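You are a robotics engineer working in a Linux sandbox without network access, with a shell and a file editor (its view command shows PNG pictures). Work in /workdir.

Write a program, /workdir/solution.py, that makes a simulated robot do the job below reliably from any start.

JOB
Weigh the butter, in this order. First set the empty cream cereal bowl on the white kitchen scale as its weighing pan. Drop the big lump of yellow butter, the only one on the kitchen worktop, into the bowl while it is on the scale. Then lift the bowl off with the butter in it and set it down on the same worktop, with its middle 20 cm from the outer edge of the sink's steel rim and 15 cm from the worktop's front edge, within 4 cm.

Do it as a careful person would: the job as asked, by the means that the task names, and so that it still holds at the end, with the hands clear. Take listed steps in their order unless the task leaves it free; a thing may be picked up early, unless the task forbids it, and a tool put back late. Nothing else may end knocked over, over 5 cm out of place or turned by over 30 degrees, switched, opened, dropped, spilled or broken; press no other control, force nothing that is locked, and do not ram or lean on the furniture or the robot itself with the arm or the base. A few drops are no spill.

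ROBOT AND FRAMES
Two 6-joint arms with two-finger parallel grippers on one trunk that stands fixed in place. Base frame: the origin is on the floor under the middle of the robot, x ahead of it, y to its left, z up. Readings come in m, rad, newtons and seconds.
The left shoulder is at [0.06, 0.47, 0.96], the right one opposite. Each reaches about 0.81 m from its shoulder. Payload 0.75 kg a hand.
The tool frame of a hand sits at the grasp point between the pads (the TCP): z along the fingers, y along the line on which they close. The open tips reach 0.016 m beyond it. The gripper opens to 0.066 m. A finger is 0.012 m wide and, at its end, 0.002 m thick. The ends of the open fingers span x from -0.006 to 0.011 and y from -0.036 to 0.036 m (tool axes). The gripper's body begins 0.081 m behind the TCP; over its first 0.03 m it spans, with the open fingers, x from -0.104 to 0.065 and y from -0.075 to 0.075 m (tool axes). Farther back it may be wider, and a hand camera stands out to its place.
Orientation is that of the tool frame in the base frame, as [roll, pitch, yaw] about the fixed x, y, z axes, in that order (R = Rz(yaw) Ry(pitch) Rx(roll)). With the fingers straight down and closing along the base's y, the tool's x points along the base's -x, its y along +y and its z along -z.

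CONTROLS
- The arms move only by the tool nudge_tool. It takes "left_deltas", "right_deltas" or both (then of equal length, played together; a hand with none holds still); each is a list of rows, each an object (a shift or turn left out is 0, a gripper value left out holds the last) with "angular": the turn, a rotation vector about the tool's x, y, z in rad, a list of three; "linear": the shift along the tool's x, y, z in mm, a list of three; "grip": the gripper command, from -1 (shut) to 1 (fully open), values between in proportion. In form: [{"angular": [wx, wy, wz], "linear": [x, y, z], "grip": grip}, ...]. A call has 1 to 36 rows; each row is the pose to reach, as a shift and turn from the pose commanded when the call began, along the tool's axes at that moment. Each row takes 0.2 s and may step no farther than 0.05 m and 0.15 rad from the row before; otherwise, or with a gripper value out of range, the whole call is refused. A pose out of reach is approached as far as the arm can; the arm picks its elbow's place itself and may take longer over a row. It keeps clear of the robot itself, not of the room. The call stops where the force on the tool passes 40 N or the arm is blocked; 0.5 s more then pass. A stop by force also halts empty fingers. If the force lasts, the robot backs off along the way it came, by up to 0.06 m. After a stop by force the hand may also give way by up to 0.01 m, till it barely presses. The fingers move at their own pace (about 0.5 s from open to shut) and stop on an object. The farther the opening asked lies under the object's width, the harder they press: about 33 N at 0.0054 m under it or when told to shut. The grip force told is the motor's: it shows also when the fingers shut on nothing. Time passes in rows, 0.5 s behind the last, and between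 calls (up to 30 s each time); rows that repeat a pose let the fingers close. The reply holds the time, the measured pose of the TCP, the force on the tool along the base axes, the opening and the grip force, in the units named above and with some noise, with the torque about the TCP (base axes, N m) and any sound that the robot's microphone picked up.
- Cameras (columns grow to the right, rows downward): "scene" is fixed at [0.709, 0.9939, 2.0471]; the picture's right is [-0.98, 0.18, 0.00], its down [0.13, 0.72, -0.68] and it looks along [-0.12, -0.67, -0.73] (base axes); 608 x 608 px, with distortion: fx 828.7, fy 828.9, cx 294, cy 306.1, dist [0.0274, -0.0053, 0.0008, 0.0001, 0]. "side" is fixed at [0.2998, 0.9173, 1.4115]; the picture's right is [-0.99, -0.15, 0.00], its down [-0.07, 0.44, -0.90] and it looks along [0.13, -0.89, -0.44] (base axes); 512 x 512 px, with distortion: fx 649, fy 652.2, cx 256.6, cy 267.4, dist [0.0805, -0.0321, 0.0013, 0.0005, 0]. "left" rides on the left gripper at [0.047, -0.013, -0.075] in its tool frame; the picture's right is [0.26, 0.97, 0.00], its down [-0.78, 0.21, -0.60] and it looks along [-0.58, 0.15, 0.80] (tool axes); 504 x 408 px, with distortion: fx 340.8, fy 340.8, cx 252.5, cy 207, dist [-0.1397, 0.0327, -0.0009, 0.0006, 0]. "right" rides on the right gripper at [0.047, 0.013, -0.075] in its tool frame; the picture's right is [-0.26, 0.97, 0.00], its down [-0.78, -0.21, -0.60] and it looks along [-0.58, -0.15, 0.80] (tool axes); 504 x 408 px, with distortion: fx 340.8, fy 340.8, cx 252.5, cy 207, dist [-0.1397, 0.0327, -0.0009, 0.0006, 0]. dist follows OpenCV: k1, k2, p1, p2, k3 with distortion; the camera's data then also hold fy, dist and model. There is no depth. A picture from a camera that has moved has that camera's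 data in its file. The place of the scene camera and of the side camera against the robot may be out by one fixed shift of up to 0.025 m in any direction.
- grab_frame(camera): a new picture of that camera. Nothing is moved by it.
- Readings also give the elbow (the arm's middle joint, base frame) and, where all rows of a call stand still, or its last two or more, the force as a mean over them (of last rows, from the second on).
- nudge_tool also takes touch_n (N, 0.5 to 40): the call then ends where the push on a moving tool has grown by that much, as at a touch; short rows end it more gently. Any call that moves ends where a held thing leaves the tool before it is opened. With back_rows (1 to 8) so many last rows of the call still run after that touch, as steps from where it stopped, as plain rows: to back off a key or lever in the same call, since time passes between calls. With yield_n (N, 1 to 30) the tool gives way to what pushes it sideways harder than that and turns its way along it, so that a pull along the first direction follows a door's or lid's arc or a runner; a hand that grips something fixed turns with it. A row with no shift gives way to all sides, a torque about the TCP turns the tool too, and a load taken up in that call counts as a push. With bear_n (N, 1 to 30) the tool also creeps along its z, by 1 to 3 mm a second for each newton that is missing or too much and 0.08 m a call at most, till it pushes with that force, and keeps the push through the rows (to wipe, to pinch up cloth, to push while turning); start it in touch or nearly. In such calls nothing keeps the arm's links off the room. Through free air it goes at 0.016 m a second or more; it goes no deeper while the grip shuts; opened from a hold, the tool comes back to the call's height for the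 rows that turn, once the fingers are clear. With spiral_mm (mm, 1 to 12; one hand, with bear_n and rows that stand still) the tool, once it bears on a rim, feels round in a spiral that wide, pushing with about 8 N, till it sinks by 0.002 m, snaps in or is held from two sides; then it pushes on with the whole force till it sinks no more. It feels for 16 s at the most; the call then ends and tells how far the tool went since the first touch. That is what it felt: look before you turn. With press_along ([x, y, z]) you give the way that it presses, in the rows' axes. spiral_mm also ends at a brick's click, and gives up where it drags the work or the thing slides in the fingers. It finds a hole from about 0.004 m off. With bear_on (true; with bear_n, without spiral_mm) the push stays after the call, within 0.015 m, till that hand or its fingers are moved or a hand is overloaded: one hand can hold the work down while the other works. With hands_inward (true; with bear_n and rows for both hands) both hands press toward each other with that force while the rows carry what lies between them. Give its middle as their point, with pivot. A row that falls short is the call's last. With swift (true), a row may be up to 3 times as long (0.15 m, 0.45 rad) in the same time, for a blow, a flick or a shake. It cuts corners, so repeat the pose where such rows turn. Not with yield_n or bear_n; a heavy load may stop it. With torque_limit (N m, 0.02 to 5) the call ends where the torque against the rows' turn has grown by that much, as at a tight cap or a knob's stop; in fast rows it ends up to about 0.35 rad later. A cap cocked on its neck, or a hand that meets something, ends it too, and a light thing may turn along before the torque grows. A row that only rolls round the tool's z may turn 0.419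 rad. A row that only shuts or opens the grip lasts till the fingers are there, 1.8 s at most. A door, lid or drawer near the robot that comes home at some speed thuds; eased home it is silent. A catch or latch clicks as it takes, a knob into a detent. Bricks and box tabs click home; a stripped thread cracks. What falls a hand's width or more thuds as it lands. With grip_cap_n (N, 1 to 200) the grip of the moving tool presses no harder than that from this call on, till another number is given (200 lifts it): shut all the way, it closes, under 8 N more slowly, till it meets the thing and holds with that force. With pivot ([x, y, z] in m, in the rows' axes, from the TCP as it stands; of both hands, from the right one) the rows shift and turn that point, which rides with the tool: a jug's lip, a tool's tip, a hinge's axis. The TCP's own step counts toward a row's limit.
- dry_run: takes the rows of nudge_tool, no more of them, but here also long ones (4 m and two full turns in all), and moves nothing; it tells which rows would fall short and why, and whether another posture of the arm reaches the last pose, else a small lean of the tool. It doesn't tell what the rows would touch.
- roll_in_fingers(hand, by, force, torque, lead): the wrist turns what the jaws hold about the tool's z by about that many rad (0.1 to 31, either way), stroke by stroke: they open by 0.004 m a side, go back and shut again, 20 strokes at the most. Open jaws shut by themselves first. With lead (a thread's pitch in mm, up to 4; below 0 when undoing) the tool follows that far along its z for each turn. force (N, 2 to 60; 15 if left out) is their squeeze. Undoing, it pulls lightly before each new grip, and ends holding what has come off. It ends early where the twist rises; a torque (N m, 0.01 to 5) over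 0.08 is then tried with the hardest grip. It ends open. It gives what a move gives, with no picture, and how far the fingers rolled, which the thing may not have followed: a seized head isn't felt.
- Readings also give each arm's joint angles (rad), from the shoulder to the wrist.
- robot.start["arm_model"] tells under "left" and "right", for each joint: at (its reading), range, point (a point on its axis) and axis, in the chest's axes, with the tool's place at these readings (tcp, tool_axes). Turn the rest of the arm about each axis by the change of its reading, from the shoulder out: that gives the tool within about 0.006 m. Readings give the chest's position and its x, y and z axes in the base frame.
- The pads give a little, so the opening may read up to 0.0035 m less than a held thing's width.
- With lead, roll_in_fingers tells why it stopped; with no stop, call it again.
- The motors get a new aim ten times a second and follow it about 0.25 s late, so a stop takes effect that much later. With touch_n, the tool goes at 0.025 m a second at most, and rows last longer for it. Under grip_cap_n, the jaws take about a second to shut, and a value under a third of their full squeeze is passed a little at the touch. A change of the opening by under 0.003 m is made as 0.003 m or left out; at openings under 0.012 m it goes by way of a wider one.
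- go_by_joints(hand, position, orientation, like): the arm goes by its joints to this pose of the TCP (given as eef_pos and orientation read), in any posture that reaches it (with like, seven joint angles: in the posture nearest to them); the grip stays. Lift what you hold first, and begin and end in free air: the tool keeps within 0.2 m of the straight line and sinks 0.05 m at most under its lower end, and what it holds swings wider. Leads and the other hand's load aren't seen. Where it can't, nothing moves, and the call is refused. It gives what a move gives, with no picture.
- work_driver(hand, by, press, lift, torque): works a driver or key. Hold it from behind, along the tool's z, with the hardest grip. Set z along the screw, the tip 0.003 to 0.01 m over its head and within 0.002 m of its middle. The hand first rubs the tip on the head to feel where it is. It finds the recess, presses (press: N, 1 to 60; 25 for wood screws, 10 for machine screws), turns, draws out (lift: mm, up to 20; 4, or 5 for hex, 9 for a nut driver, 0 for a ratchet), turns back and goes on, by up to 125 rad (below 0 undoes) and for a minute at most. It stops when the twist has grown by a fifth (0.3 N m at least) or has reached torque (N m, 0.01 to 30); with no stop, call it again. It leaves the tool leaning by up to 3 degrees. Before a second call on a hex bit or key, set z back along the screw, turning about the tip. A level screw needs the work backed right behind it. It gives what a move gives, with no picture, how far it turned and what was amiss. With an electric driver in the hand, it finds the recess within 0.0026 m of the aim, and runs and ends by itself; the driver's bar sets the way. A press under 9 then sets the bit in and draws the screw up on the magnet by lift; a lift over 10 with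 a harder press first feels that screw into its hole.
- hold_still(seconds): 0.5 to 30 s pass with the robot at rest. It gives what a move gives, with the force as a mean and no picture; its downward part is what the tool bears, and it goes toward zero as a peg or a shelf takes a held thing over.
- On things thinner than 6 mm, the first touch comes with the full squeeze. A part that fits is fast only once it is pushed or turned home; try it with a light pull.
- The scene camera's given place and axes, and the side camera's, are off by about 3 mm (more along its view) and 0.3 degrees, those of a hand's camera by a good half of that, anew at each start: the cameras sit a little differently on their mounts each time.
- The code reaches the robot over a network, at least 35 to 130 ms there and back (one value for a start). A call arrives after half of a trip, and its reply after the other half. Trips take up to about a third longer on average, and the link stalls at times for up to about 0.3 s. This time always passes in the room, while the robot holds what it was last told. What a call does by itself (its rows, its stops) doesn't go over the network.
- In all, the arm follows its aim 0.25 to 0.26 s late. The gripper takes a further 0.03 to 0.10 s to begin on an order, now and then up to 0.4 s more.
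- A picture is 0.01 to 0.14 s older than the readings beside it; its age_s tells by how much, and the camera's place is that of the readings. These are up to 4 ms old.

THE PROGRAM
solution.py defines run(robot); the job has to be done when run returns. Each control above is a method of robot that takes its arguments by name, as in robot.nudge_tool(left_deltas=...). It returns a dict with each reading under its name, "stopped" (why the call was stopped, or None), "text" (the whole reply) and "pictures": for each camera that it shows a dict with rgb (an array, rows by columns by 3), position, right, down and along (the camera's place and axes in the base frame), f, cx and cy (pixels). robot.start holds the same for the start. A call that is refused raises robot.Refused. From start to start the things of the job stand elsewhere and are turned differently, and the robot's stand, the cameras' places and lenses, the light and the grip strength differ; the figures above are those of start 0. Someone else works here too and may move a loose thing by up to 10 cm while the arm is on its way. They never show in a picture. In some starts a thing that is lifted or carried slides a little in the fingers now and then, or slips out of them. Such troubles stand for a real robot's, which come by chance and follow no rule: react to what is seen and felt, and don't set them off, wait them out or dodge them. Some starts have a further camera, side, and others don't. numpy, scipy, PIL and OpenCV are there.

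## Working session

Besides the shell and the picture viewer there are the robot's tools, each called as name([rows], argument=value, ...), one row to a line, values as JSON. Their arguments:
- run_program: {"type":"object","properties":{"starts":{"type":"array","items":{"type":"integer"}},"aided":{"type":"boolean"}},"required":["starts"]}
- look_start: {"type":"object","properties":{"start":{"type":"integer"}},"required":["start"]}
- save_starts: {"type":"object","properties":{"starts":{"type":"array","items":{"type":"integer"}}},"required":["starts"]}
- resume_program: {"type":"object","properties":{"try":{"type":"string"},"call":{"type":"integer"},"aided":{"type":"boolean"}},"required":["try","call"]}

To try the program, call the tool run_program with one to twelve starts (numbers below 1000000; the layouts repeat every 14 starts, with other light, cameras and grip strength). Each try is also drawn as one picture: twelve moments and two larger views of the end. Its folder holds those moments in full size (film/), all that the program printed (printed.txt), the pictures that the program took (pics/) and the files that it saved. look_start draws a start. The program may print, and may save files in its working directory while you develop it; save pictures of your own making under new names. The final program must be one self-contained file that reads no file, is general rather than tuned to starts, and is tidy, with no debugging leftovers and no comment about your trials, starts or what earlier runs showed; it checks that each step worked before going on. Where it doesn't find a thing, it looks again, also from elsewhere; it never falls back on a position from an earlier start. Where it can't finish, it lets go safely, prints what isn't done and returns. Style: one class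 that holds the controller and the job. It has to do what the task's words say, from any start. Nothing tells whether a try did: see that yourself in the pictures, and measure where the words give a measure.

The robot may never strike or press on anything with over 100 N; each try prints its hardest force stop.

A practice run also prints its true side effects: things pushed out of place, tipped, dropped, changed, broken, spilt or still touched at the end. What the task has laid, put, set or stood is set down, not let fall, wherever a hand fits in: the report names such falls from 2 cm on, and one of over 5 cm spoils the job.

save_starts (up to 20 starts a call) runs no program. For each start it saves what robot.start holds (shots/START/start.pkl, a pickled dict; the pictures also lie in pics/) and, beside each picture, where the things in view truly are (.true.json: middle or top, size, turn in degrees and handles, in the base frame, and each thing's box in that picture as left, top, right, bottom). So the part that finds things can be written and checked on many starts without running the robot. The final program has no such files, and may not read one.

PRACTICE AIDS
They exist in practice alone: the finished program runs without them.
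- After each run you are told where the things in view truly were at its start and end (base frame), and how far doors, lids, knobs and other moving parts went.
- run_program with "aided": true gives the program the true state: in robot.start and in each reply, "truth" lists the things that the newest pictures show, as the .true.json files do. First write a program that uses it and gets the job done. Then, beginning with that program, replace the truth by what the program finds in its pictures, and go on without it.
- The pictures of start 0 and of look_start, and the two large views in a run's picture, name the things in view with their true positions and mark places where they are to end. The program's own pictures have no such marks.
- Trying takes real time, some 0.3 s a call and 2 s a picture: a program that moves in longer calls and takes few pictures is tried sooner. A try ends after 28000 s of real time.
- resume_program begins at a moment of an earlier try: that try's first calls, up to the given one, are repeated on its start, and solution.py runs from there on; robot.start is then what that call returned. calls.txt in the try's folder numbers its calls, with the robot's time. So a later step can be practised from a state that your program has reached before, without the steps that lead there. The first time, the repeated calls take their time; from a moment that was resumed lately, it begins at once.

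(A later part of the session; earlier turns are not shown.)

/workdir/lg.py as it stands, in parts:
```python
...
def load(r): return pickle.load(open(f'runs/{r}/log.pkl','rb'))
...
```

```bash
cd /workdir && cat job.py && cat dbg.py mk.sh
```

```text
# ---------------------------------------------------------------- the robot and its job

class ButterWeigher:
    """Drives the arms and does the job. After each step it looks over the worktop and picks the next step
    by what it sees, so a step that fails (it raises RuntimeError) or misses is done again."""

    def __init__(self, robot):
        self.robot = robot
        self.state = dict(robot.start)
        chest = np.array(self.state["chest position"])
        self.shoulder = {hand: chest + self.state["arm_model"][hand]["point"][1] for hand in SIDES}
        self.aim = {hand: self.pose(hand) for hand in SIDES}
        self.sag = dict.fromkeys(SIDES, 0.0)  # how far each shoulder lies under its aim while it sinks
        self.fixed_cameras = [camera for camera in ("scene", "side") if camera in robot.start["pictures"]]
        self.mends = {}  # for each viewpoint, the shift and turn that set its camera right
        self.lookout = 0
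        self.scale = self.bowl = self.butter = self.goal = None
        self.load = None  # what a hand holds
        self.butter_carried = self.filled = False

    # ---- reach

    def pose(self, hand):
        return (np.array(self.state[hand + "_eef_pos"]),
                Rotation.from_euler("xyz", self.state[hand + "_orientation"]).as_matrix())

    def opening(self, hand):
        return self.state[hand + "_opening"]

    def heading(self, hand, point):
        return unit((point - self.shoulder[hand]) * LEVEL)

    def wrist(self, hand, position, frame):
        return position - HAND_LENGTH * frame[:, 2] - self.shoulder[hand]

    def slopes(self, hand, position, frame):
        """How steeply the upper arm and the forearm rise when the hand is at a pose."""
        wrist = self.wrist(hand, position, frame)
        stretch = np.linalg.norm(wrist)
        links = np.array([UPPER_ARM, FOREARM])
        corners = np.arccos(np.clip((stretch ** 2 + links ** 2 - links[::-1] ** 2) / (2 * stretch * links), -1, 1))
        return np.arcsin(wrist[2] / stretch) + corners * [1, -1]

    def reachable(self, hand, position, frame, limit):
        wrist = self.wrist(hand, position, frame)
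        slope = self.slopes(hand, position, frame)[1]
        forearm = np.cos(slope) * unit(wrist * LEVEL) + np.sin(slope) * UP
        return 0.22 < np.linalg.norm(wrist) < limit and 0.15 < np.arccos(forearm @ frame[:, 2]) < WRIST_BEND

    def least_lean(self, hand, position, limit, least=0.0):
        """How far from straight down the fingers have to lean outward to reach a point."""
        for lean in np.arange(least, 1.15, 0.02):
            frame = tool_frame(self.heading(hand, position), lean)
            if self.reachable(hand, position, frame, limit if lean < EASY_LEAN else FAR_STRETCH):
                return lean
        raise RuntimeError(f"a place is out of the {hand} arm's reach")

    def frame_at(self, hand, position, limit=EASY_STRETCH, roll=0.0):
        return tool_frame(self.heading(hand, position), self.least_lean(hand, position, limit), roll)

    # ---- moving

    def play(self, hand, rows, **options):
        """Send rows to a hand and note the readings; tells whether the rows ran to their end."""
        reply = self.robot.nudge_tool(**{hand + "_deltas": rows}, **options)
        self.state.update(reply)
        if reply["stopped"] or "short" in reply["text"]:
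            self.aim[hand] = self.pose(hand)
            return False
        return True

    def slack(self, hand, position, frame):
        """The swing about the shoulder that takes up the play which friction gives it, on the way to a pose."""
        here, here_frame = self.pose(hand)
        slope = self.slopes(hand, here, here_frame)[0]
        lag, rise = self.slopes(hand, *self.aim[hand])[0] - slope, self.slopes(hand, position, frame)[0] - slope
        play = SHOULDER_PLAY * apart(here, self.shoulder[hand]) * (1.3 if self.load else 1)
        self.sag[hand] = np.clip(self.sag[hand], lag - play, lag)
        swing = self.sag[hand] + play * (rise > 0) - lag if abs(rise) > 0.008 else 0
        return swing * np.cross(self.heading(hand, here), UP)

    def aim_for(self, hand, position, frame, swing):
        """The aim that brings the soft arm to a pose: it leads the hand as far as it does now, and by a swing."""
        (here, here_frame), (aim, aim_frame) = self.pose(hand), self.aim[hand]
        aim = self.shoulder[hand] + turned(swing) @ (position + capped(aim - here, MOST_LEAD) - self.shoulder[hand])
        frame = turned(swing) @ frame @ turned(capped(turn_between(here_frame, aim_frame), MOST_TURN_LEAD))
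        wrist = self.wrist(hand, aim, frame)
        return aim - wrist + capped(wrist, FULL_STRETCH), frame

    def send(self, hand, position, frame):
        """Send a hand toward a pose in a straight line; tells whether the move was stopped."""
        start, start_frame = self.aim[hand]
        swing = self.slack(hand, position, frame)
        aims = [self.aim_for(hand, *pose, swing) for pose in (self.pose(hand), (position, frame))]
        first, last = [np.array([start_frame.T @ (aim - start), turn_between(start_frame, aim_frame)])
                       for aim, aim_frame in aims]
        steps = [np.zeros((2, 3))]
        for end, pace in ((first, 0.035), (last, 0.015 if self.load else 0.035)):
            count = np.ceil(max(np.linalg.norm(end - steps[-1], axis=1) / [pace, 3.7 * pace]) - 0.1)
            steps += list(np.linspace(steps[-1], end, min(int(count), 28) + 1)[1:])
        rows = [{"linear": (1000 * shift).tolist(), "angular": turn.tolist()} for shift, turn in steps[1:] + [last]]
        if self.play(hand, rows):
            self.aim[hand] = aims[-1]
        return bool(self.state["stopped"])

    def move(self, hand, position, frame=None, within=0.015, stride=1.0):
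        """Bring a hand to a pose, mending its course by the readings after each stride.

        In a stretched arm, friction alone can read as a force that stops it, so a stop there counts for less.
        """
        start, start_frame = self.pose(hand)
        turn = np.zeros(3) if frame is None else turn_between(start_frame, frame)
        strides, stops = int(np.linalg.norm(position - start) / stride) + 1, 0
        for done in range(1, strides + 4):
            share = min(done / strides, 1)
            target = start + share * (position - start) + self.droop() * UP
            if self.send(hand, target, start_frame @ turned(share * turn)):
                stops += 1 if np.linalg.norm(self.wrist(hand, *self.pose(hand))) > STIFF_STRETCH else 2
            if self.load and self.opening(hand) < self.load.least_opening:
                raise RuntimeError(f"the {self.load.name} slipped in the fingers")
            if stops > 3:
                raise RuntimeError(f"the {hand} arm is blocked")
            miss = np.linalg.norm(target - self.pose(hand)[0])
            if share == 1 and miss < within:
                return
        if miss > within + 0.015:
            raise RuntimeError(f"the {hand} hand did not get to its place")

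    def open_to(self, hand, opening):
        openings = np.linspace(self.opening(hand), opening, 4 if self.load else 2)[1:]
        self.play(hand, [{"grip": float(np.clip(2 * width / FULL_OPENING - 1, -1, 1))} for width in openings])

    def take(self, hand, name, thing, squeeze, widths):
        """Shut the fingers on a thing and check by their opening that they have it."""
        self.play(hand, [{"grip": -1}] * 3, grip_cap_n=squeeze)
        if not widths[0] < self.opening(hand) < widths[1]:
            raise RuntimeError(f"the fingers did not get a good hold of the {name}")
        position, frame = self.pose(hand)
        self.load = SimpleNamespace(name=name, least_opening=widths[0], hang=position[2] - thing.level,
                                    offset=frame.T @ (thing.position - position))

    def droop(self):
        """How much lower than it should the load hangs: a bowl that tips in the fingers wedges them apart."""
        if self.load is None or self.load.name != "bowl":
            return 0.0
        return np.clip(3.5 * (self.opening(BOWL_HAND) - SNUG_OPENING), 0, 0.03)

    def lower(self, hand):
        """Lower the load in small steps until the surface under it holds the hand up."""
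        position, frame = self.pose(hand)
        resting = level_at(self.scale, position + frame @ self.load.offset) + self.load.hang
        heights = [position[2]]
        while heights[-1] > resting - 0.005 and len(heights) < 30 and self.opening(hand) > EMPTY_OPENING:
            steps = 2 if heights[-1] < resting + 0.012 else 6
            if len(heights) > steps and heights[-1 - steps] - heights[-1] < 0.0015 * steps:
                self.send(hand, at_height(position, heights[-1] + 0.004), frame)  # eases the push, within the arm's play
                return
            self.send(hand, at_height(position, heights[-1] - 0.006), frame)
            heights.append(self.pose(hand)[0][2])

    def back_off(self, hand, steep=False):
        """Draw a hand back till it is clear: along its fingers, or halfway between that and straight up."""
        position, frame = self.pose(hand)
        way = unit(steep * UP - frame[:, 2])
        if position[2] < CLEAR_Z:
            self.move(hand, position + way * (CLEAR_Z - position[2]) / max(way[2], 0.6), stride=0.022)

    def let_go(self, hand, set_down=True):
        """Set down what the hand holds, open the fingers and get clear."""
        set_down = set_down and self.load is not None
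        try:
            if set_down:
                self.lower(hand)
        finally:
            self.open_to(hand, np.clip(self.opening(hand) + 0.014, RELEASE_OPENING, FULL_OPENING))
            self.load = None
            self.back_off(hand, steep=set_down)

    # ---- looking

    def look(self, camera):
        return make_view(self.robot.grab_frame(camera=camera)["pictures"][camera], camera not in SIDES)

    def pan(self):
        return placed(self.scale, PAN_OFFSET * AHEAD + SCALE_HEIGHT * UP)

    def go_to_lookout(self, lookout, middle):
        """Hold both hands high, to either side of a point, with their cameras facing it."""
        self.lookout = lookout
        for hand in ("right", "left"):
            position = middle + LOOKOUTS[lookout] * [1, SIDES[hand], 1]
            heading = self.heading(hand, position)
            frame = self.frame_at(hand, position, roll=np.arctan2(heading[1], heading[0]) + SIDES[hand] * np.pi / 2)
            if np.linalg.norm(position - self.pose(hand)[0]) > 0.03:
                self.move(hand, position, frame, within=0.03)
            if self.opening(hand) < FULL_OPENING - 0.003:
                self.open_to(hand, FULL_OPENING)

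    def mended(self, camera, view):
        """A view set right by where the scale was first seen from there; None if it never was."""
        viewpoint = camera if view.fixed else (camera, self.lookout)
        if viewpoint not in self.mends:
            fit = find_scale(view, self.scale, 0.08)
            if fit is None:
                return None if view.fixed else view
            level_view, place = levelled(fit, yaw_of(self.scale.rotation))
            self.mends[viewpoint] = level_view.eye - view.eye + self.scale.position - place, view.axes.T @ level_view.axes
        shift, turn = self.mends[viewpoint]
        return changed(view, eye=view.eye + shift, axes=view.axes @ turn)

    def overviews(self, hands=tuple(SIDES)):
        """New views from the fixed cameras and from hands that are at their lookouts, the best camera first."""
        cameras = self.fixed_cameras[:1] + list(hands) + self.fixed_cameras[1:]
        return [view for view in (self.mended(camera, self.look(camera)) for camera in cameras) if view]

    def get_bearings(self):
        """Find the scale, bring the cameras to agree on its place, and measure out the bowl's last place."""
        fixed = [(camera, make_view(self.robot.start["pictures"][camera], True)) for camera in self.fixed_cameras]
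        fits = [find_scale(view) for _, view in fixed]
        for lookout in range(len(LOOKOUTS)):
            rough = agreed(fits)
            self.go_to_lookout(lookout, rough.position if rough else 0.55 * AHEAD + WORKTOP_Z * UP)
            from_hands = [(hand, self.look(hand)) for hand in SIDES]
            if self.scale is None:
                near = [fit for fit in (find_scale(view) for _, view in from_hands)
                        if fit and not (rough and apart(fit.position, rough.position) > 0.08)]
                first = rough or agreed(near)
                if first:
                    yaw = yaw_of(first.rotation)
                    place = np.mean([levelled(fit, yaw)[1] for fit in near or [first]], 0)
                    self.scale = SimpleNamespace(position=place, rotation=turned(yaw * UP))
            if self.scale:
                views = [self.mended(camera, view) for camera, view in from_hands[:1] + fixed + from_hands[1:]]
                self.goal = agreed(find_goal(view, self.scale) for view in views if view)
            if self.goal:
                return
            fixed = [(camera, self.look(camera)) for camera in self.fixed_cameras]
            fits += [find_scale(view) for _, view in fixed]
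        raise RuntimeError("the sink or the front edge was not found" if self.scale else "the scale was not found")

    def survey(self):
        """Note where the things are now, from one lookout after another until all are found."""
        views = []
        for lookout in range(len(LOOKOUTS)):
            self.go_to_lookout(lookout, self.scale.position)
            views += self.overviews()
            self.bowl = agreed(find_bowl(view, self.scale) for view in views)
            if self.bowl is None:
                continue
            beside_bowl = [without(view, placed(self.bowl, BOWL_CLOUD)) for view in views]
            scales = [find_scale(view, self.scale) for view in beside_bowl]
            if sum(apart(fit.position, self.scale.position) > 0.025 for fit in scales if fit) > len(views) / 2:
                self.scale = agreed(scales)
            self.butter = agreed(find_butter(view, self.scale) for view in beside_bowl)
            self.filled = self.butter_carried and any(shows_butter_in(view, self.bowl) for view in views)
            if self.filled or self.butter:
                return
        raise RuntimeError(f"the {'butter' if self.bowl else 'bowl'} was not found")

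    def sight(self, hand, find, before):
        """Find a thing with a hand's camera. What it seems to lean is put down to the misread wrist, within bounds."""
        seen = find(self.look(hand), self.scale, before)
        if seen is None:
            return None
        tcp, misread = self.pose(hand)[0], capped(seen.lean, MOST_MISREAD)
        return changed(seen, position=tcp + turned(-misread) @ (seen.position - tcp), tip=seen.tip + seen.lean - misread)

    def approach(self, hand, name, thing, find, grasp, standoffs):
        """Close in on a thing, aiming anew by each picture of the hand's camera; gives where it was last seen."""
        stage = 0
        for _ in range(3 * len(standoffs)):
            self.move(hand, *grasp(thing, standoffs[stage]), within=0.006 if stage else 0.015)
            seen = self.sight(hand, find, thing)
            if seen is None:
                raise RuntimeError(f"the {name} was lost from the hand's view")
            shift, thing = apart(seen.position, thing.position), seen
            if shift > 0.03 and stage:
                self.back_off(hand)
                stage = 0
            elif shift < (0.012 if stage else 0.03):
                stage += 1
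            if stage == len(standoffs):
                self.move(hand, grasp(thing, 0)[0], within=0.004, stride=0.018)
                return thing
        raise RuntimeError(f"the hand could not line up with the {name}")

    # ---- the bowl

    def pinch(self, foot, held=False):
        """The pose that pinches the near wall of a bowl that stands on 'foot'.

        Far out, the fingers lean more than the wall does. A held bowl then tips, and rests on its foot's near edge.
        """
        heading = self.heading(BOWL_HAND, foot)
        edge = foot - BOWL_FOOT * heading
        arm = PINCH_HEIGHT * UP - (PINCH_RADIUS - BOWL_FOOT) * heading
        lean = self.least_lean(BOWL_HAND, edge + arm + BOWL_LIFT * UP, EASY_STRETCH, PINCH_LEAN)
        tip = turned(held * (lean - PINCH_LEAN) * np.cross(heading, UP))
        return edge + tip @ arm, tool_frame(heading, lean, np.pi / 2)

    def bowl_grasp(self, bowl, standoff):
        """A pose on the way to the pinch, along which the rim passes midway between the fingertips."""
        position, frame = self.pinch(bowl.position)
        position -= standoff * tool_frame(self.heading(BOWL_HAND, position), PINCH_WAY)[:, 2]
        return bowl.position + turned(bowl.tip) @ (position - bowl.position), turned(bowl.tip) @ frame

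    def move_bowl(self, place):
        """Take the bowl by its wall, carry it just clear of the scale and set it down on a place."""
        self.open_to(BOWL_HAND, PINCH_OPENING)
        try:
            bowl = self.approach(BOWL_HAND, "bowl", self.bowl, find_bowl, self.bowl_grasp, BOWL_STANDOFFS)
            self.take(BOWL_HAND, "bowl", bowl, BOWL_SQUEEZE, BOWL_WIDTHS)
            misread = bowl.position - at_height(self.bowl.position, bowl.level)
            if apart(misread, 0) > 0.03:  # so much is no misreading: the bowl was moved
                misread = misread[2] * UP
            carry_z = max(bowl.level, place[2]) + misread[2] + BOWL_LIFT
            position, frame = self.pinch(place + misread, held=True)
            self.load.hang = position[2] - place[2]
            lifted = self.pinch(bowl.position, held=True)[0][2] + carry_z - bowl.position[2]
            self.move(BOWL_HAND, at_height(self.pose(BOWL_HAND)[0], lifted), within=0.006, stride=0.015)
            self.move(BOWL_HAND, position + (carry_z - place[2] - misread[2]) * UP, frame, within=0.006, stride=0.03)
        finally:
            self.let_go(BOWL_HAND)

    def bowl_to_scale(self):
        """Set the bowl on the pan's middle, or a little short of it where that is far to reach."""
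        short = np.clip(apart(self.pan(), self.shoulder[BOWL_HAND]) - EASY_REACH, 0, MOST_SHORT)
        self.move_bowl(self.pan() - short * self.heading(BOWL_HAND, self.pan()))

    # ---- the butter

    def is_free(self, position, frame):
        """Whether the gripper keeps clear of the worktop, the scale and the bowl."""
        return all(point[2] > 0.012 + (self.bowl.level + BOWL_HEIGHT if apart(point, self.bowl.position)
                                       < BOWL_RADIUS + 0.015 else level_at(self.scale, point))
                   for point in position + GRIPPER_HULL @ frame.T)

    def butter_grasp(self, hand, butter, standoff):
        """The most upright pose that closes across the butter's narrow way, within reach and clear of things."""
        position = butter.position + (0.026 if butter.standing else 0.022) * UP
        lengthwise = yaw_of(butter.rotation) + butter.standing * np.pi / 2
        choices = []
        for flip, pitch, bank in itertools.product((0, np.pi), np.arange(-5, 6) * 0.15, np.arange(-3, 4) * 0.12):
            frame = tool_frame(turned((lengthwise + flip) * UP) @ AHEAD, pitch) @ turned(bank * AHEAD)
            roll = np.linalg.norm(turn_between(tool_frame(self.heading(hand, position)), frame))
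            if roll < WRIST_ROLL and all(self.reachable(hand, position - back * frame[:, 2], frame, FAR_STRETCH)
                                         for back in (0, BUTTER_STANDOFFS[0])):
                turn = np.linalg.norm(turn_between(self.aim[hand][1], frame))
                choices.append((abs(pitch) + 2 * abs(bank) + 0.2 * turn + 2 * (not self.is_free(position, frame)), frame))
        if not choices:
            raise RuntimeError("the butter is out of reach")
        frame = min(choices, key=lambda choice: choice[0])[1]
        return position - standoff * frame[:, 2], frame

    def drop_butter(self):
        """Take the butter with the hand on its side, bring it low to the bowl's side, then over and into the bowl."""
        hand, other = ("left", "right") if self.butter.position[1] > self.bowl.position[1] + 0.05 else ("right", "left")
        rim = self.bowl.position + BOWL_HEIGHT * UP
        inside = rim - 0.014 * self.heading(hand, rim) + 0.002 * UP
        above = inside + 0.058 * UP
        beside = rim - 0.04 * AHEAD + 0.16 * SIDES[hand] * LEFT
        frame = self.frame_at(hand, above, FAR_STRETCH)
        arrived = False
        try:
            butter = self.approach(hand, "butter", self.butter, find_butter,
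                                   functools.partial(self.butter_grasp, hand), BUTTER_STANDOFFS)
            self.take(hand, "butter", butter, BUTTER_SQUEEZE, BUTTER_WIDTHS)
            self.butter_carried = True
            self.load.least_opening = self.opening(hand) - 0.005  # the lump tapers, so the fingers close as it slides
            low = self.pose(hand)[0] + BUTTER_LIFT * UP
            self.move(hand, low, within=0.008)
            beside = at_height(beside, low[2])
            self.move(hand, beside, self.frame_at(hand, beside), stride=0.06)
            beside = at_height(beside, above[2])
            self.move(hand, beside, self.frame_at(hand, beside), within=0.01)
            self.load.least_opening = BUTTER_WIDTHS[0]  # so near the bowl, butter that slides is best carried on
            self.move(hand, above, frame, within=0.008, stride=0.06)
            bowls = [find_bowl(view, self.scale, self.bowl) for view in self.overviews([other])]
            if min((apart(bowl.position, rim) for bowl in bowls if bowl), default=0) > 0.025:
                self.move(hand, beside, self.frame_at(hand, beside))
                raise RuntimeError("the bowl was moved")
            self.move(hand, inside, self.frame_at(hand, inside, FAR_STRETCH), within=0.007, stride=0.025)
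            arrived = True
        finally:
            self.let_go(hand, set_down=not arrived)

    # ---- the job

    def steps_left(self):
        """What is still to be done by the last survey, in order, each as (words, action)."""
        steps = [("setting the bowl on the scale", self.bowl_to_scale),
                 ("dropping the butter into the bowl", self.drop_butter),
                 ("setting the bowl down by the sink", lambda: self.move_bowl(self.goal.position))]
        if self.bowl is None:
            return steps[2 * self.filled:]
        if self.filled:
            return steps[2 + int(apart(self.bowl.position, self.goal.position) < GOAL_TOLERANCE):]
        return steps[int(apart(self.bowl.position, self.pan()) < PAN_TOLERANCE):]

    def run(self):
        trouble = "the tries are used up"
        try:
            self.get_bearings()
            self.survey()
            for _ in range(MOST_STEPS):
                words, action = self.steps_left()[0]
                try:
                    action()
                except (RuntimeError, self.robot.Refused) as failure:
                    print(f"Trouble in {words}: {failure}.")
                self.survey()
                if not self.steps_left():
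                    miss = apart(self.bowl.position, self.goal.position)
                    print(f"Done: the bowl with the butter stands {100 * miss:.1f} cm from its place.")
                    return
        except (RuntimeError, self.robot.Refused) as failure:
            trouble = failure
        print(f"Not done, as {trouble}: {', '.join(words for words, _ in self.steps_left())}.")


def run(robot):
    ButterWeigher(robot).run()


# ---- development log
import pickle, sys, traceback
_plain_run = run
FAULTS = ["bowl_in", "butter", "bowl_out"]


def run(robot):
    log, truth = [], {}
    job = None
    rng = np.random.default_rng(int(abs(robot.start["pictures"]["scene"]["position"][0]) * 1e5))
    pending = {f: rng.random() for f in FAULTS}

    def fault(r, kw, tags):
        hand = "left" if "left_deltas" in kw else "right"
        if not job.load or "kitchen scale pan" not in truth:
            return r
        pan, bowl = np.array(truth["kitchen scale pan"]["top"]), np.array(truth["cereal bowl"]["centre"])
        tcp = np.array(r[hand + "_eef_pos"])
        hit = None
        if tags[-2:] == ["move_bowl", "move"] and bowl[2] > 0.97:
            if not job.filled and "bowl_in" in pending and bowl[1] - pan[1] < 0.09 + 0.04 * pending["bowl_in"]:
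                hit = "bowl_in"
            if job.filled and "bowl_out" in pending and bowl[1] - pan[1] > 0.05 + 0.04 * pending["bowl_out"]:
                hit = "bowl_out"
        if tags[-2:] == ["drop_butter", "move"] and "butter" in pending and tcp[2] > 1.03 and apart(tcp, bowl) < 0.14:
            hit = "butter"
        if hit is None:
            return r
        del pending[hit]
        F = Rotation.from_euler("xyz", r[hand + "_orientation"]).as_matrix()
        up = (F.T @ UP * 1000)
        if hit == "butter":
            rows = [{"grip": 1}] * 3 + [{"grip": -1}] * 6
        else:
            rows = [{"grip": 0.2}] * 4 + [{"linear": (up * z).tolist()} for z in (.02, .04, .06, .06)] + [{"grip": -1, "linear": (up * .06).tolist()}] * 4
        r = dict(robot.nudge_tool(**{hand + "_deltas": rows}))
        r["stopped"] = "the held thing left the tool"
        for t in robot.grab_frame(camera="scene").get("truth", []):
            truth[t["name"]] = t
        print("FAULT", hit, len(log), [(n[:6], (np.array(truth[n]["centre"]) - pan).round(3).tolist(), truth[n]["tilt"]) for n in ("cereal bowl", "butter piece")])
        return r

    class Proxy:
        start = robot.start
        Refused = robot.Refused

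        def __getattr__(self, name):
            def call(**kw):
                tags = [f.name for f in traceback.extract_stack()[:-1] if hasattr(ButterWeigher, f.name) and f.name not in ("run", "play", "send", "look")]
                r = getattr(robot, name)(**kw)
                for t in r.get("truth", []):
                    truth[t["name"]] = t
                if name == "nudge_tool" and "truth" in robot.start and job.state.get("dbg", True) and (tags[-1] in ("take", "open_to") and "go_to_lookout" not in tags or tags[-2:] == ["move_bowl", "move"]):
                    for t in robot.grab_frame(camera="scene").get("truth", []):
                        truth[t["name"]] = t
                if name == "nudge_tool" and pending:
                    r = fault(r, kw, tags)
                log.append(dict(kind=name, tags=tags, kw=kw, reply={k: v for k, v in r.items() if k not in ("pictures", "truth")}, pic=r.get("pictures") or None,
                                truth=dict(truth), aim=dict(job.aim), n=len(log)))
                return r
            return call

    def strip(f):
        return f and {k: v for k, v in vars(f).items() if k not in ("view", "cloud")}

    def wrap(name):
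        inner = globals()[name]
        def outer(view, *a, **k):
            f = inner(view, *a, **k)
            log.append(dict(kind=name, eye=view.eye, fit=f if isinstance(f, bool) else strip(f), truth=dict(truth), n=len(log)))
            return f
        globals()[name] = outer
    for name in ("find_bowl", "find_butter", "find_scale", "find_goal", "shows_butter_in"):
        wrap(name)
    for t in robot.start.get("truth", []):
        truth[t["name"]] = t
    job = ButterWeigher(Proxy())
    survey = job.survey
    def logged_survey():
        survey()
        log.append(dict(kind="survey", scale=strip(job.scale), bowl=strip(job.bowl), butter=strip(job.butter), goal=strip(job.goal), filled=job.filled, truth=dict(truth), n=len(log)))
    job.survey = logged_survey
    try:
        job.run()
    finally:
        pickle.dump(dict(log=log, start={k: v for k, v in robot.start.items()}), open("log.pkl", "wb"))
#!/bin/bash
cd /workdir
if [ "$1" = dbg ]; then cat see.py job.py dbg.py > solution.py; else cat see.py job.py > solution.py; fi
cat see.py job.py > full.py
python3 -c "import solution" && wc -l solution.py
```

```bash
cd /workdir && cat t23.py; echo -----; cat t24.py; echo -----; cat t22.py; echo ----; cat lg.py; echo ----; cat sm.py; echo; cat ed.py; ls runs | tail -30; nproc
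```

```text
import lg, numpy as np, full, glob, os, sys, pickle
from full import *
from multiprocessing import Pool
def cases(r):
    log=lg.load(r)['log']; out=[]; sv=None; seen={}
    for i,e in enumerate(log):
        if e['kind']=='survey': sv=e
        if e['kind']=='grab_frame' and sv and (e['tags'][-3:]==['drop_butter','approach','sight'] or 'survey' in e['tags']):
            T=e['truth']; b=T['butter piece']; cam=e['kw']['camera']
            if apart(np.array(b['centre']),np.array(T['cereal bowl']['centre']))<.06: continue
            key=(cam,'sight' in e['tags'],b['tilt']>45,tuple(np.round(b['centre'],2)))
            seen[key]=seen.get(key,0)+1
            if seen[key]>(14 if key[1] else 1) or (not key[2] and seen[key]>4): continue
            out.append(dict(r=r,i=i,cam=cam,close=key[1],T=b,pic=e['pic'][cam],scale=sv['scale']))
    return out
def one(c):
    v=make_view(c['pic'],c['cam'] in('scene','side')); sc=SimpleNamespace(**c['scale'])
    spots=yellow_spots(v,.937,SimpleNamespace(position=np.array(c['T']['centre'])),.06); res=[]
    for tipped in BUTTER_TIPS:
        cloud = BUTTER_CLOUD @ turned(tipped * LEFT); cloud -= at_height((cloud.min(0) + cloud.max(0)) / 2, cloud[:, 2].min())
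        fits=[fit_model(v,butter_contours(cloud),at_height(s,.91),y,.91,.012) for s in spots[:1] for y in np.radians(np.arange(0,360,40))]
        res.append([(f.support,f.shown,f.afloat,yaw_of(f.rotation),f.position) for f in fits if f])
    return {k:c[k] for k in('r','i','cam','close','T')},res
if __name__=='__main__':
    C=sum([cases(r) for r in ['009_start0','012_start58','015_start68','015_start69','015_start72','015_start77','015_start79','015_start89']],[])
    print(len(C)); pickle.dump(Pool(2).map(one,C),open('t23.pkl','wb'))
-----
import pickle,numpy as np
R=[x for x in pickle.load(open('t23.pkl','rb')) if all(x[1])]
for ex,af in((.3,0),(.6,0),(1,0),(.6,5),(.6,10),(1,5)):
  out=[]
  for grp in('scene','side','look','close'):
    for ly in(0,1):
        X=[(c,r) for c,r in R if (c['cam'] if c['cam'] in('scene','side') else 'close' if c['close'] else 'look')==grp and (c['T']['tilt']>45)==ly]
        sc=lambda F:max(f[0]*f[1]**ex-af*abs(f[2]) for f in F)
        d=[sc(r[0])-max(sc(r[1]),sc(r[2])) for c,r in X]
        out.append(f"{grp}{'L' if ly else 'S'}{len(X)} "+str((np.percentile(d,[0,25,75,100])*100).round().astype(int).tolist()).replace(' ',''))
  print(ex,af,*out)
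print([(c['r'][9:],c['T']['tilt'],round(max(r[1]+r[2],key=lambda f:f[0]*f[1])[2]*1000),round(max(r[1]+r[2],key=lambda f:f[0]*f[1])[0]*100)) for c,r in R if c['close'] and c['T']['tilt']>45][::2])
-----
import lg, numpy as np, full, sys, cv2
from full import *
ims=[]
for a in sys.argv[1:]:
    r,ns=a.split(':'); log=lg.load(r)['log']
    for n in map(int,ns.split(',')):
        e=log[n]; cam=e['kw']['camera']
        sv=[x for x in log[:n] if x['kind']=='survey'][-1]; sc=SimpleNamespace(**sv['scale']); b=SimpleNamespace(**sv['butter'])
        v=make_view(e['pic'][cam],cam in('scene','side'))
        f=find_butter(v,sc,b)
        im=e['pic'][cam]['rgb'][...,::-1].copy(); im[v.clear<.5]//=2
        if f:
            for p in project(v,placed(f,silhouette(f.cloud,(v.eye-f.position)@f.rotation,60))): cv2.circle(im,tuple(int(x) for x in p),1,(255,0,0),-1)
            cv2.putText(im,f"{n} st{int(f.standing)} s{f.support:.2f} sh{f.shown:.2f} afl{f.afloat*1000:.0f}",(5,18),0,.6,(255,255,255),2)
        ims.append(im)
while len(ims)%3: ims.append(0*ims[0])
cv2.imwrite('v/pv.png',np.vstack([np.hstack(ims[i:i+3]) for i in range(0,len(ims),3)]))
----
import pickle,sys,numpy as np
from scipy.spatial.transform import Rotation as Rot
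np.set_printoptions(precision=0,suppress=True,linewidth=220)
def load(r): return pickle.load(open(f'runs/{r}/log.pkl','rb'))
mm=lambda a:str((np.array(a)*1000).round().astype(int).tolist()).replace(' ','')
def foot(T,n):
    if n not in T: return np.zeros(3)
    return np.array(T[n]['centre'])-[0,0,{'cereal bowl':.034,'butter piece':.029,'kitchen scale':.009}[n]]
def pan(T): return np.array(T['kitchen scale pan']['top']) if 'kitchen scale pan' in T else np.zeros(3)
def show(r,a=0,b=10**6,kinds=None,tag=None):
    call=0
    for e in load(r)['log']:
        k=e['kind']; T=e['truth']
        if not a<=e['n']<b or (kinds and k not in kinds): continue
        if k=='nudge_tool':
            if tag and not any(t in e['tags'] for t in tag): continue
            h='left' if 'left_deltas' in e['kw'] else 'right'; R=e['reply']; rows=e['kw'][h+'_deltas']
            p0,F0=e['aim'][h]; aim=p0+F0@np.array(rows[-1].get('linear',[0,0,0]))/1000
            p=np.array(R[h+'_eef_pos']); F=Rot.from_euler('xyz',R[h+'_orientation']).as_matrix()
            s=f"{e['n']} {'.'.join(e['tags'][-2:])} {h[0]} r{len(rows)} p{mm(p)} e{mm(p-aim)} lean{np.degrees(np.arccos(-F[2,2])):.0f} F{np.linalg.norm(R[h+'_wrist_force']):.0f} q3 {R[h+'_joint angles'][3]:.2f} op{R[h+'_opening']*1000:.1f}"
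            if (e['tags'][-1] in('take','open_to') or e['tags'][-2:]==['move_bowl','move']) and T: s+=f" | bowl{mm(foot(T,'cereal bowl'))} t{T['cereal bowl']['tilt']} but{mm(foot(T,'butter piece'))} t{T['butter piece']['tilt']}"
            if R['stopped'] or 'short' in R['text']: s+=' !!'+str(R['stopped'])[:90]+(' SHORT' if 'short' in R['text'] else '')
            print(s)
        elif k in('find_bowl','find_butter','find_scale','find_goal'):
            f=e['fit']; n={'find_bowl':'cereal bowl','find_butter':'butter piece','find_scale':'kitchen scale'}.get(k)
            ref=(foot(T,n) if n and n!='kitchen scale' else pan(T)-[.018,0,.018] if n else pan(T)+[-.088,.2,-.018]) if T else 0
            print(f"{e['n']}    {k} eye{mm(e['eye'])}",None if not f else f"d{mm(f['position']-ref)}"+(f" s{f['support']:.2f} sh{f['shown']:.2f}" if n else '')+(f" stand{int(f['standing'])}" if 'standing' in f else ''))
        elif k=='shows_butter_in': print(e['n'],'   in',mm(e['eye']),e['fit'])
        elif k=='survey':
            print(e['n'],'SURVEY',{n:e[n] and mm(e[n]['position']) for n in('scale','bowl','butter','goal')},e['filled'],'| true',T and (mm(pan(T)),mm(foot(T,'cereal bowl')),mm(foot(T,'butter piece'))))
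if __name__=='__main__':
    a=sys.argv
    show(a[1],int(a[2]) if len(a)>2 else 0,int(a[3]) if len(a)>3 else 10**6,a[4].split(',') if len(a)>4 and a[4]!='-' else None,a[5].split(',') if len(a)>5 else None)
----
import sys,glob,os,lg,numpy as np
from scipy.spatial.transform import Rotation as Rot
mm=lg.mm
for d in sorted(glob.glob(f'runs/{sys.argv[1]}_*'),key=lambda s:int(s.split('start')[1])):
    r=os.path.basename(d); L=lg.load(r); log=L['log']; out=[]
    N=[e for e in log if e['kind']=='nudge_tool']
    fmax=max(np.linalg.norm(e['reply'][('left' if 'left_deltas' in e['kw'] else 'right')+'_wrist_force']) for e in N)
    stops=[(e['n'],'left' if 'left the tool' in str(e['reply']['stopped']) else 'F' if e['reply']['stopped'] else 'short') for e in N if e['reply']['stopped'] or 'short' in e['reply']['text']]
    s=f"{r} L{int(r.split('start')[1])%14} Fmax{fmax:.0f} stops{stops}"
    if 'truth' in L['start']:
        segs=[];cur=None
        for e in N:
            T=e['truth']
            if e['tags'][-2:]==['move_bowl','take']: cur=[];segs.append(cur)
            elif e['tags'][-2:]==['move_bowl','move']: cur.append((lg.foot(T,'cereal bowl'),T['cereal bowl']['tilt']))
        for c in segs:
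            if c: s+=' | z'+','.join(f"{(p[2]-.91)*1000-34*(1-np.cos(np.radians(t)))*-1-34*np.sin(np.radians(t)):.0f}" for p,t in c)+f" t{max(t for p,t in c)}"
        sv=[e for e in log if e['kind']=='survey']
        s+=' | pan '+' '.join(mm((lg.foot(e['truth'],'cereal bowl')-lg.pan(e['truth']))[:2]) for e in sv[1:-1])
        e=sv[-1]; s+=' end '+mm((lg.foot(e['truth'],'cereal bowl')-lg.pan(e['truth'])-[-.088,.2,0])[:2])
    print(s)

class F:
    def __init__(s,p): s.p=p; s.s=open(p).read()
    def rep(s,a,b):
        assert s.s.count(a)==1,(a,s.s.count(a))
        s.s=s.s.replace(a,b); open(s.p,'w').write(s.s)
    def between(s,a,b,new):
        i=s.s.index(a); j=s.s.index(b,i)
        s.s=s.s[:i]+new+s.s[j:]; open(s.p,'w').write(s.s)
J=F('/workdir/job.py'); S=F('/workdir/see.py'); D=F('/workdir/dbg.py')
012_start57
012_start58
012_start59
012_start60
012_start61
012_start62
012_start63
012_start64
012_start65
012_start66
012_start67
013_start68
013_start69
013_start70
013_start71
013_start75
013_start80
014_start68
014_start69
014_start75
014_start80
015_start68
015_start69
015_start72
015_start77
015_start79
015_start89
016_start68
017_start68
018_start68
2
```

```bash
cd /workdir && python3 t24.py; cat runs/015_start77/printed.txt; cat runs/015_start89/printed.txt; cat runs/015_start68/printed.txt; python3 lg.py 015_start77 0 2000 find_butter,survey | cut -c1-200 | tail -70
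```

```text
0.3 0 sceneS12 [-3,3,19,28] sceneL6 [-24,-17,-12,-9] sideS8 [0,14,32,38] sideL2 [-20,-17,-9,-5] lookS23 [-3,12,28,42] lookL8 [-43,-29,-13,-5] closeS48 [7,25,29,39] closeL35 [-21,-12,-4,10]
0.6 0 sceneS12 [-3,3,19,28] sceneL6 [-24,-17,-12,-9] sideS8 [-4,13,32,38] sideL2 [-20,-17,-10,-7] lookS23 [-3,12,30,42] lookL8 [-43,-32,-13,-5] closeS48 [4,25,29,39] closeL35 [-21,-12,-4,10]
1 0 sceneS12 [-3,3,19,28] sceneL6 [-24,-17,-12,-9] sideS8 [-3,12,32,38] sideL2 [-20,-17,-11,-7] lookS23 [-3,12,31,42] lookL8 [-43,-34,-13,-5] closeS48 [2,25,29,39] closeL35 [-21,-13,-5,10]
0.6 5 sceneS12 [-3,3,19,28] sceneL6 [-24,-17,-12,-9] sideS8 [-4,13,32,38] sideL2 [-20,-17,-10,-7] lookS23 [-3,13,31,43] lookL8 [-43,-32,-14,-8] closeS48 [7,26,33,43] closeL35 [-22,-12,-7,6]
0.6 10 sceneS12 [-3,3,19,28] sceneL6 [-24,-17,-12,-9] sideS8 [-4,13,32,38] sideL2 [-20,-17,-10,-7] lookS23 [-3,12,31,44] lookL8 [-43,-32,-15,-10] closeS48 [10,27,34,44] closeL35 [-22,-13,-7,2]
1 5 sceneS12 [-3,3,19,28] sceneL6 [-24,-17,-12,-9] sideS8 [-3,12,32,38] sideL2 [-20,-17,-11,-7] lookS23 [-3,13,32,43] lookL8 [-43,-35,-14,-8] closeS48 [4,26,33,42] closeL35 [-22,-14,-7,6]
[('58', 94, -4, 59), ('58', 94, -4, 65), ('77', 94, -4, 65), ('77', 94, -4, 63), ('77', 94, -4, 63), ('77', 94, -8, 65), ('77', 94, -7, 74), ('77', 94, -8, 68), ('77', 94, -3, 65), ('77', 94, -5, 72), ('77', 94, -8, 67), ('77', 94, -2, 61), ('77', 94, -4, 70), ('77', 94, -8, 69), ('77', 95, -2, 76), ('77', 95, -1, 82), ('79', 105, -2, 79), ('79', 105, -1, 79)]
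FAULT bowl_in 56 [('cereal', [0.021, 0.114, 0.026], 20), ('butter', [-0.225, -0.152, 0.011], 0)]
Trouble in setting the bowl on the scale: the bowl slipped in the fingers.
FAULT butter 156 [('cereal', [0.001, 0.013, 0.034], 0), ('butter', [0.008, -0.158, -0.001], 94)]
Trouble in dropping the butter into the bowl: the butter slipped in the fingers.
Trouble in dropping the butter into the bowl: the fingers did not get a good hold of the butter.
Trouble in dropping the butter into the bowl: the hand could not line up with the butter.
Trouble in dropping the butter into the bowl: the hand could not line up with the butter.
Trouble in dropping the butter into the bowl: the hand could not line up with the butter.
Trouble in dropping the butter into the bowl: the hand could not line up with the butter.
Trouble in dropping the butter into the bowl: the hand could not line up with the butter.
Trouble in dropping the butter into the bowl: the hand could not line up with the butter.
Trouble in dropping the butter into the bowl: the butter slipped in the fingers.
FAULT bowl_out 817 [('cereal', [-0.024, 0.066, 0.034], 0), ('butter', [-0.021, 0.071, 0.025], 94)]
Trouble in setting the bowl down by the sink: the bowl slipped in the fingers.
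Trouble in setting the bowl down by the sink: the bowl was lost from the hand's view.
Not done, as the tries are used up: setting the bowl down by the sink.
FAULT bowl_in 55 [('cereal', [0.001, 0.115, 0.025], 20), ('butter', [-0.167, -0.16, 0.011], 0)]
Trouble in setting the bowl on the scale: the bowl slipped in the fingers.
FAULT butter 154 [('cereal', [-0.013, 0.021, 0.034], 0), ('butter', [0.058, -0.163, -0.005], 106)]
Trouble in dropping the butter into the bowl: the butter slipped in the fingers.
Trouble in dropping the butter into the bowl: the butter is out of reach.
Trouble in dropping the butter into the bowl: the butter is out of reach.
Trouble in dropping the butter into the bowl: the butter is out of reach.
Trouble in dropping the butter into the bowl: the butter is out of reach.
Trouble in dropping the butter into the bowl: the butter is out of reach.
Trouble in dropping the butter into the bowl: the butter is out of reach.
Trouble in dropping the butter into the bowl: the butter is out of reach.
Trouble in dropping the butter into the bowl: the butter is out of reach.
Trouble in dropping the butter into the bowl: the butter is out of reach.
Trouble in dropping the butter into the bowl: the butter is out of reach.
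Trouble in dropping the butter into the bowl: the butter is out of reach.
Not done, as the tries are used up: dropping the butter into the bowl, setting the bowl down by the sink.
FAULT bowl_in 51 [('cereal', [0.024, 0.114, 0.026], 20), ('butter', [-0.144, -0.188, 0.011], 0)]
Trouble in setting the bowl on the scale: the bowl slipped in the fingers.
FAULT butter 144 [('cereal', [-0.006, -0.009, 0.034], 0), ('butter', [-0.016, -0.111, 0.011], 0)]
Trouble in dropping the butter into the bowl: the butter slipped in the fingers.
Trouble in dropping the butter into the bowl: the butter slipped in the fingers.
Trouble in dropping the butter into the bowl: the butter slipped in the fingers.
Trouble in dropping the butter into the bowl: the butter slipped in the fingers.
Trouble in dropping the butter into the bowl: the butter slipped in the fingers.
FAULT bowl_out 449 [('cereal', [-0.018, 0.076, 0.034], 0), ('butter', [-0.017, 0.075, 0.037], 0)]
Trouble in setting the bowl down by the sink: the bowl slipped in the fingers.
Trouble in setting the bowl down by the sink: the bowl was lost from the hand's view.
Trouble in setting the bowl down by the sink: the bowl was lost from the hand's view.
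Done: the bowl with the butter stands 0.8 cm from its place.
500    find_butter eye[465,-200,1069] d[-23,10,29] s0.69 sh0.73 stand1
504    find_butter eye[429,-206,1102] d[-2,-6,9] s0.52 sh1.00 stand0
520    find_butter eye[543,1062,1763] None
521    find_butter eye[388,384,1253] None
522    find_butter eye[390,-518,1257] d[-1,7,16] s0.58 sh1.00 stand0
523    find_butter eye[339,2289,2106] None
528 SURVEY {'scale': '[505,-68,910]', 'bowl': '[523,-58,929]', 'butter': '[523,-225,914]', 'goal': '[433,132,910]'} False | true ('[518,-70,928]', '[519,-57,928]', '[524,-232,898]')
531    find_butter eye[497,-299,1133] d[-2,-17,19] s0.67 sh0.77 stand1
534    find_butter eye[450,-224,1093] d[0,-5,5] s0.58 sh1.00 stand0
537    find_butter eye[463,-202,1073] d[-23,8,29] s0.66 sh0.75 stand1
543    find_butter eye[425,-213,1141] d[-2,-7,10] s0.50 sh1.00 stand0
546    find_butter eye[475,-223,1093] d[-11,0,23] s0.58 sh0.90 stand1
550    find_butter eye[481,-196,1103] d[-3,-3,5] s0.59 sh1.00 stand0
554    find_butter eye[468,-199,1052] d[-25,12,27] s0.70 sh0.73 stand1
558    find_butter eye[431,-201,1072] d[0,-5,8] s0.56 sh1.00 stand0
564    find_butter eye[476,-229,1131] d[-2,-6,4] s0.56 sh0.87 stand0
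567    find_butter eye[481,-226,1087] d[-2,-5,3] s0.60 sh0.90 stand0
572    find_butter eye[469,-199,1044] d[-26,12,24] s0.71 sh0.72 stand1
579    find_butter eye[422,-206,1146] d[-1,-7,9] s0.51 sh1.00 stand0
594    find_butter eye[543,1062,1763] None
595    find_butter eye[388,384,1253] None
596    find_butter eye[392,-515,1245] d[2,15,9] s0.53 sh1.00 stand0
597    find_butter eye[339,2289,2106] None
602 SURVEY {'scale': '[505,-68,910]', 'bowl': '[523,-59,928]', 'butter': '[526,-217,907]', 'goal': '[433,132,910]'} False | true ('[518,-70,928]', '[519,-57,928]', '[524,-232,898]')
605    find_butter eye[504,-321,1111] d[-3,-19,20] s0.73 sh0.63 stand1
609    find_butter eye[528,-271,1140] d[3,-10,29] s0.60 sh1.00 stand1
613    find_butter eye[461,-209,1105] d[-14,0,22] s0.59 sh0.82 stand1
617    find_butter eye[437,-243,1093] d[-1,-7,9] s0.55 sh1.00 stand0
620    find_butter eye[478,-222,1092] d[-2,-5,4] s0.60 sh0.90 stand0
623    find_butter eye[470,-200,1054] d[-24,11,27] s0.72 sh0.70 stand1
627    find_butter eye[434,-202,1072] d[-1,-6,9] s0.55 sh1.00 stand0
631    find_butter eye[480,-219,1064] d[-2,-4,3] s0.64 sh1.00 stand0
634    find_butter eye[472,-205,1022] d[-27,12,20] s0.74 sh0.63 stand1
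643    find_butter eye[418,-202,1141] d[-1,-7,11] s0.51 sh1.00 stand0
646    find_butter eye[478,-224,1119] d[-2,-6,3] s0.58 sh0.92 stand0
649    find_butter eye[466,-201,1074] d[-20,7,26] s0.68 sh0.73 stand1
667    find_butter eye[543,1062,1763] None
668    find_butter eye[388,384,1253] None
669    find_butter eye[387,-517,1255] d[-2,8,17] s0.53 sh1.00 stand0
670    find_butter eye[339,2289,2106] None
675 SURVEY {'scale': '[505,-68,910]', 'bowl': '[523,-59,928]', 'butter': '[522,-224,915]', 'goal': '[433,132,910]'} False | true ('[518,-70,928]', '[519,-57,928]', '[524,-232,898]')
678    find_butter eye[496,-304,1133] d[-1,-14,17] s0.63 sh1.00 stand1
684    find_butter eye[456,-212,1084] d[0,-5,6] s0.58 sh1.00 stand0
687    find_butter eye[461,-205,1079] d[-1,-5,8] s0.60 sh1.00 stand0
691    find_butter eye[482,-221,1062] d[-2,-4,3] s0.64 sh1.00 stand0
694    find_butter eye[472,-205,1017] d[-2,-4,7] s0.66 sh1.00 stand0
728    find_butter eye[543,1062,1763] d[5,-7,9] s0.78 sh1.00 stand0
729    find_butter eye[388,384,1253] d[8,48,19] s0.81 sh1.00 stand0
730    find_butter eye[388,-517,1242] None
731    find_butter eye[339,2289,2106] None
736 SURVEY {'scale': '[505,-68,910]', 'bowl': '[523,-59,928]', 'butter': '[388,-519,911]', 'goal': '[433,132,910]'} False | true ('[518,-70,928]', '[519,-57,928]', '[383,-512,902]')
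739    find_butter eye[367,-560,1128] d[-2,-16,25] s0.65 sh0.83 stand1
742    find_butter eye[337,-545,1114] d[2,-10,7] s0.68 sh1.00 stand0
745    find_butter eye[354,-562,1068] d[5,-6,6] s0.73 sh0.97 stand0
748    find_butter eye[363,-557,1034] d[4,-4,6] s0.74 sh1.00 stand0
793    find_butter eye[543,1062,1763] None
794    find_butter eye[388,384,1253] None
795    find_butter eye[389,-529,1259] None
796    find_butter eye[339,2289,2106] None
798 SURVEY {'scale': '[505,-68,910]', 'bowl': '[523,-60,928]', 'butter': None, 'goal': '[433,132,910]'} True | true ('[518,-70,928]', '[519,-57,928]', '[519,-47,924]')
833    find_butter eye[543,1062,1763] None
834    find_butter eye[391,389,1244] None
835    find_butter eye[387,-529,1264] None
836    find_butter eye[339,2289,2106] None
838 SURVEY {'scale': '[505,-68,910]', 'bowl': '[499,-6,928]', 'butter': None, 'goal': '[433,132,910]'} True | true ('[518,-70,928]', '[494,-4,928]', '[497,1,924]')
859    find_butter eye[543,1062,1763] None
860    find_butter eye[392,386,1226] None
861    find_butter eye[386,-529,1265] None
862    find_butter eye[339,2289,2106] None
864 SURVEY {'scale': '[505,-68,910]', 'bowl': '[499,-6,928]', 'butter': None, 'goal': '[433,132,910]'} True | true ('[518,-70,928]', '[494,-4,928]', '[497,1,924]')
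```

```bash
cd /workdir && python3 - <<'E'
import lg
log=lg.load('015_start77')['log']
print([e['n'] for e in log if e['kind']=='grab_frame' and 'sight' in e['tags'] and 490<e['n']<760])
E
python3 t22.py 015_start77:530,533,536,553,633,693
```

```text
[492, 495, 499, 503, 530, 533, 536, 542, 545, 549, 553, 557, 563, 566, 571, 578, 604, 608, 612, 616, 619, 622, 626, 630, 633, 642, 645, 648, 677, 683, 686, 690, 693, 738, 741, 744, 747]
```

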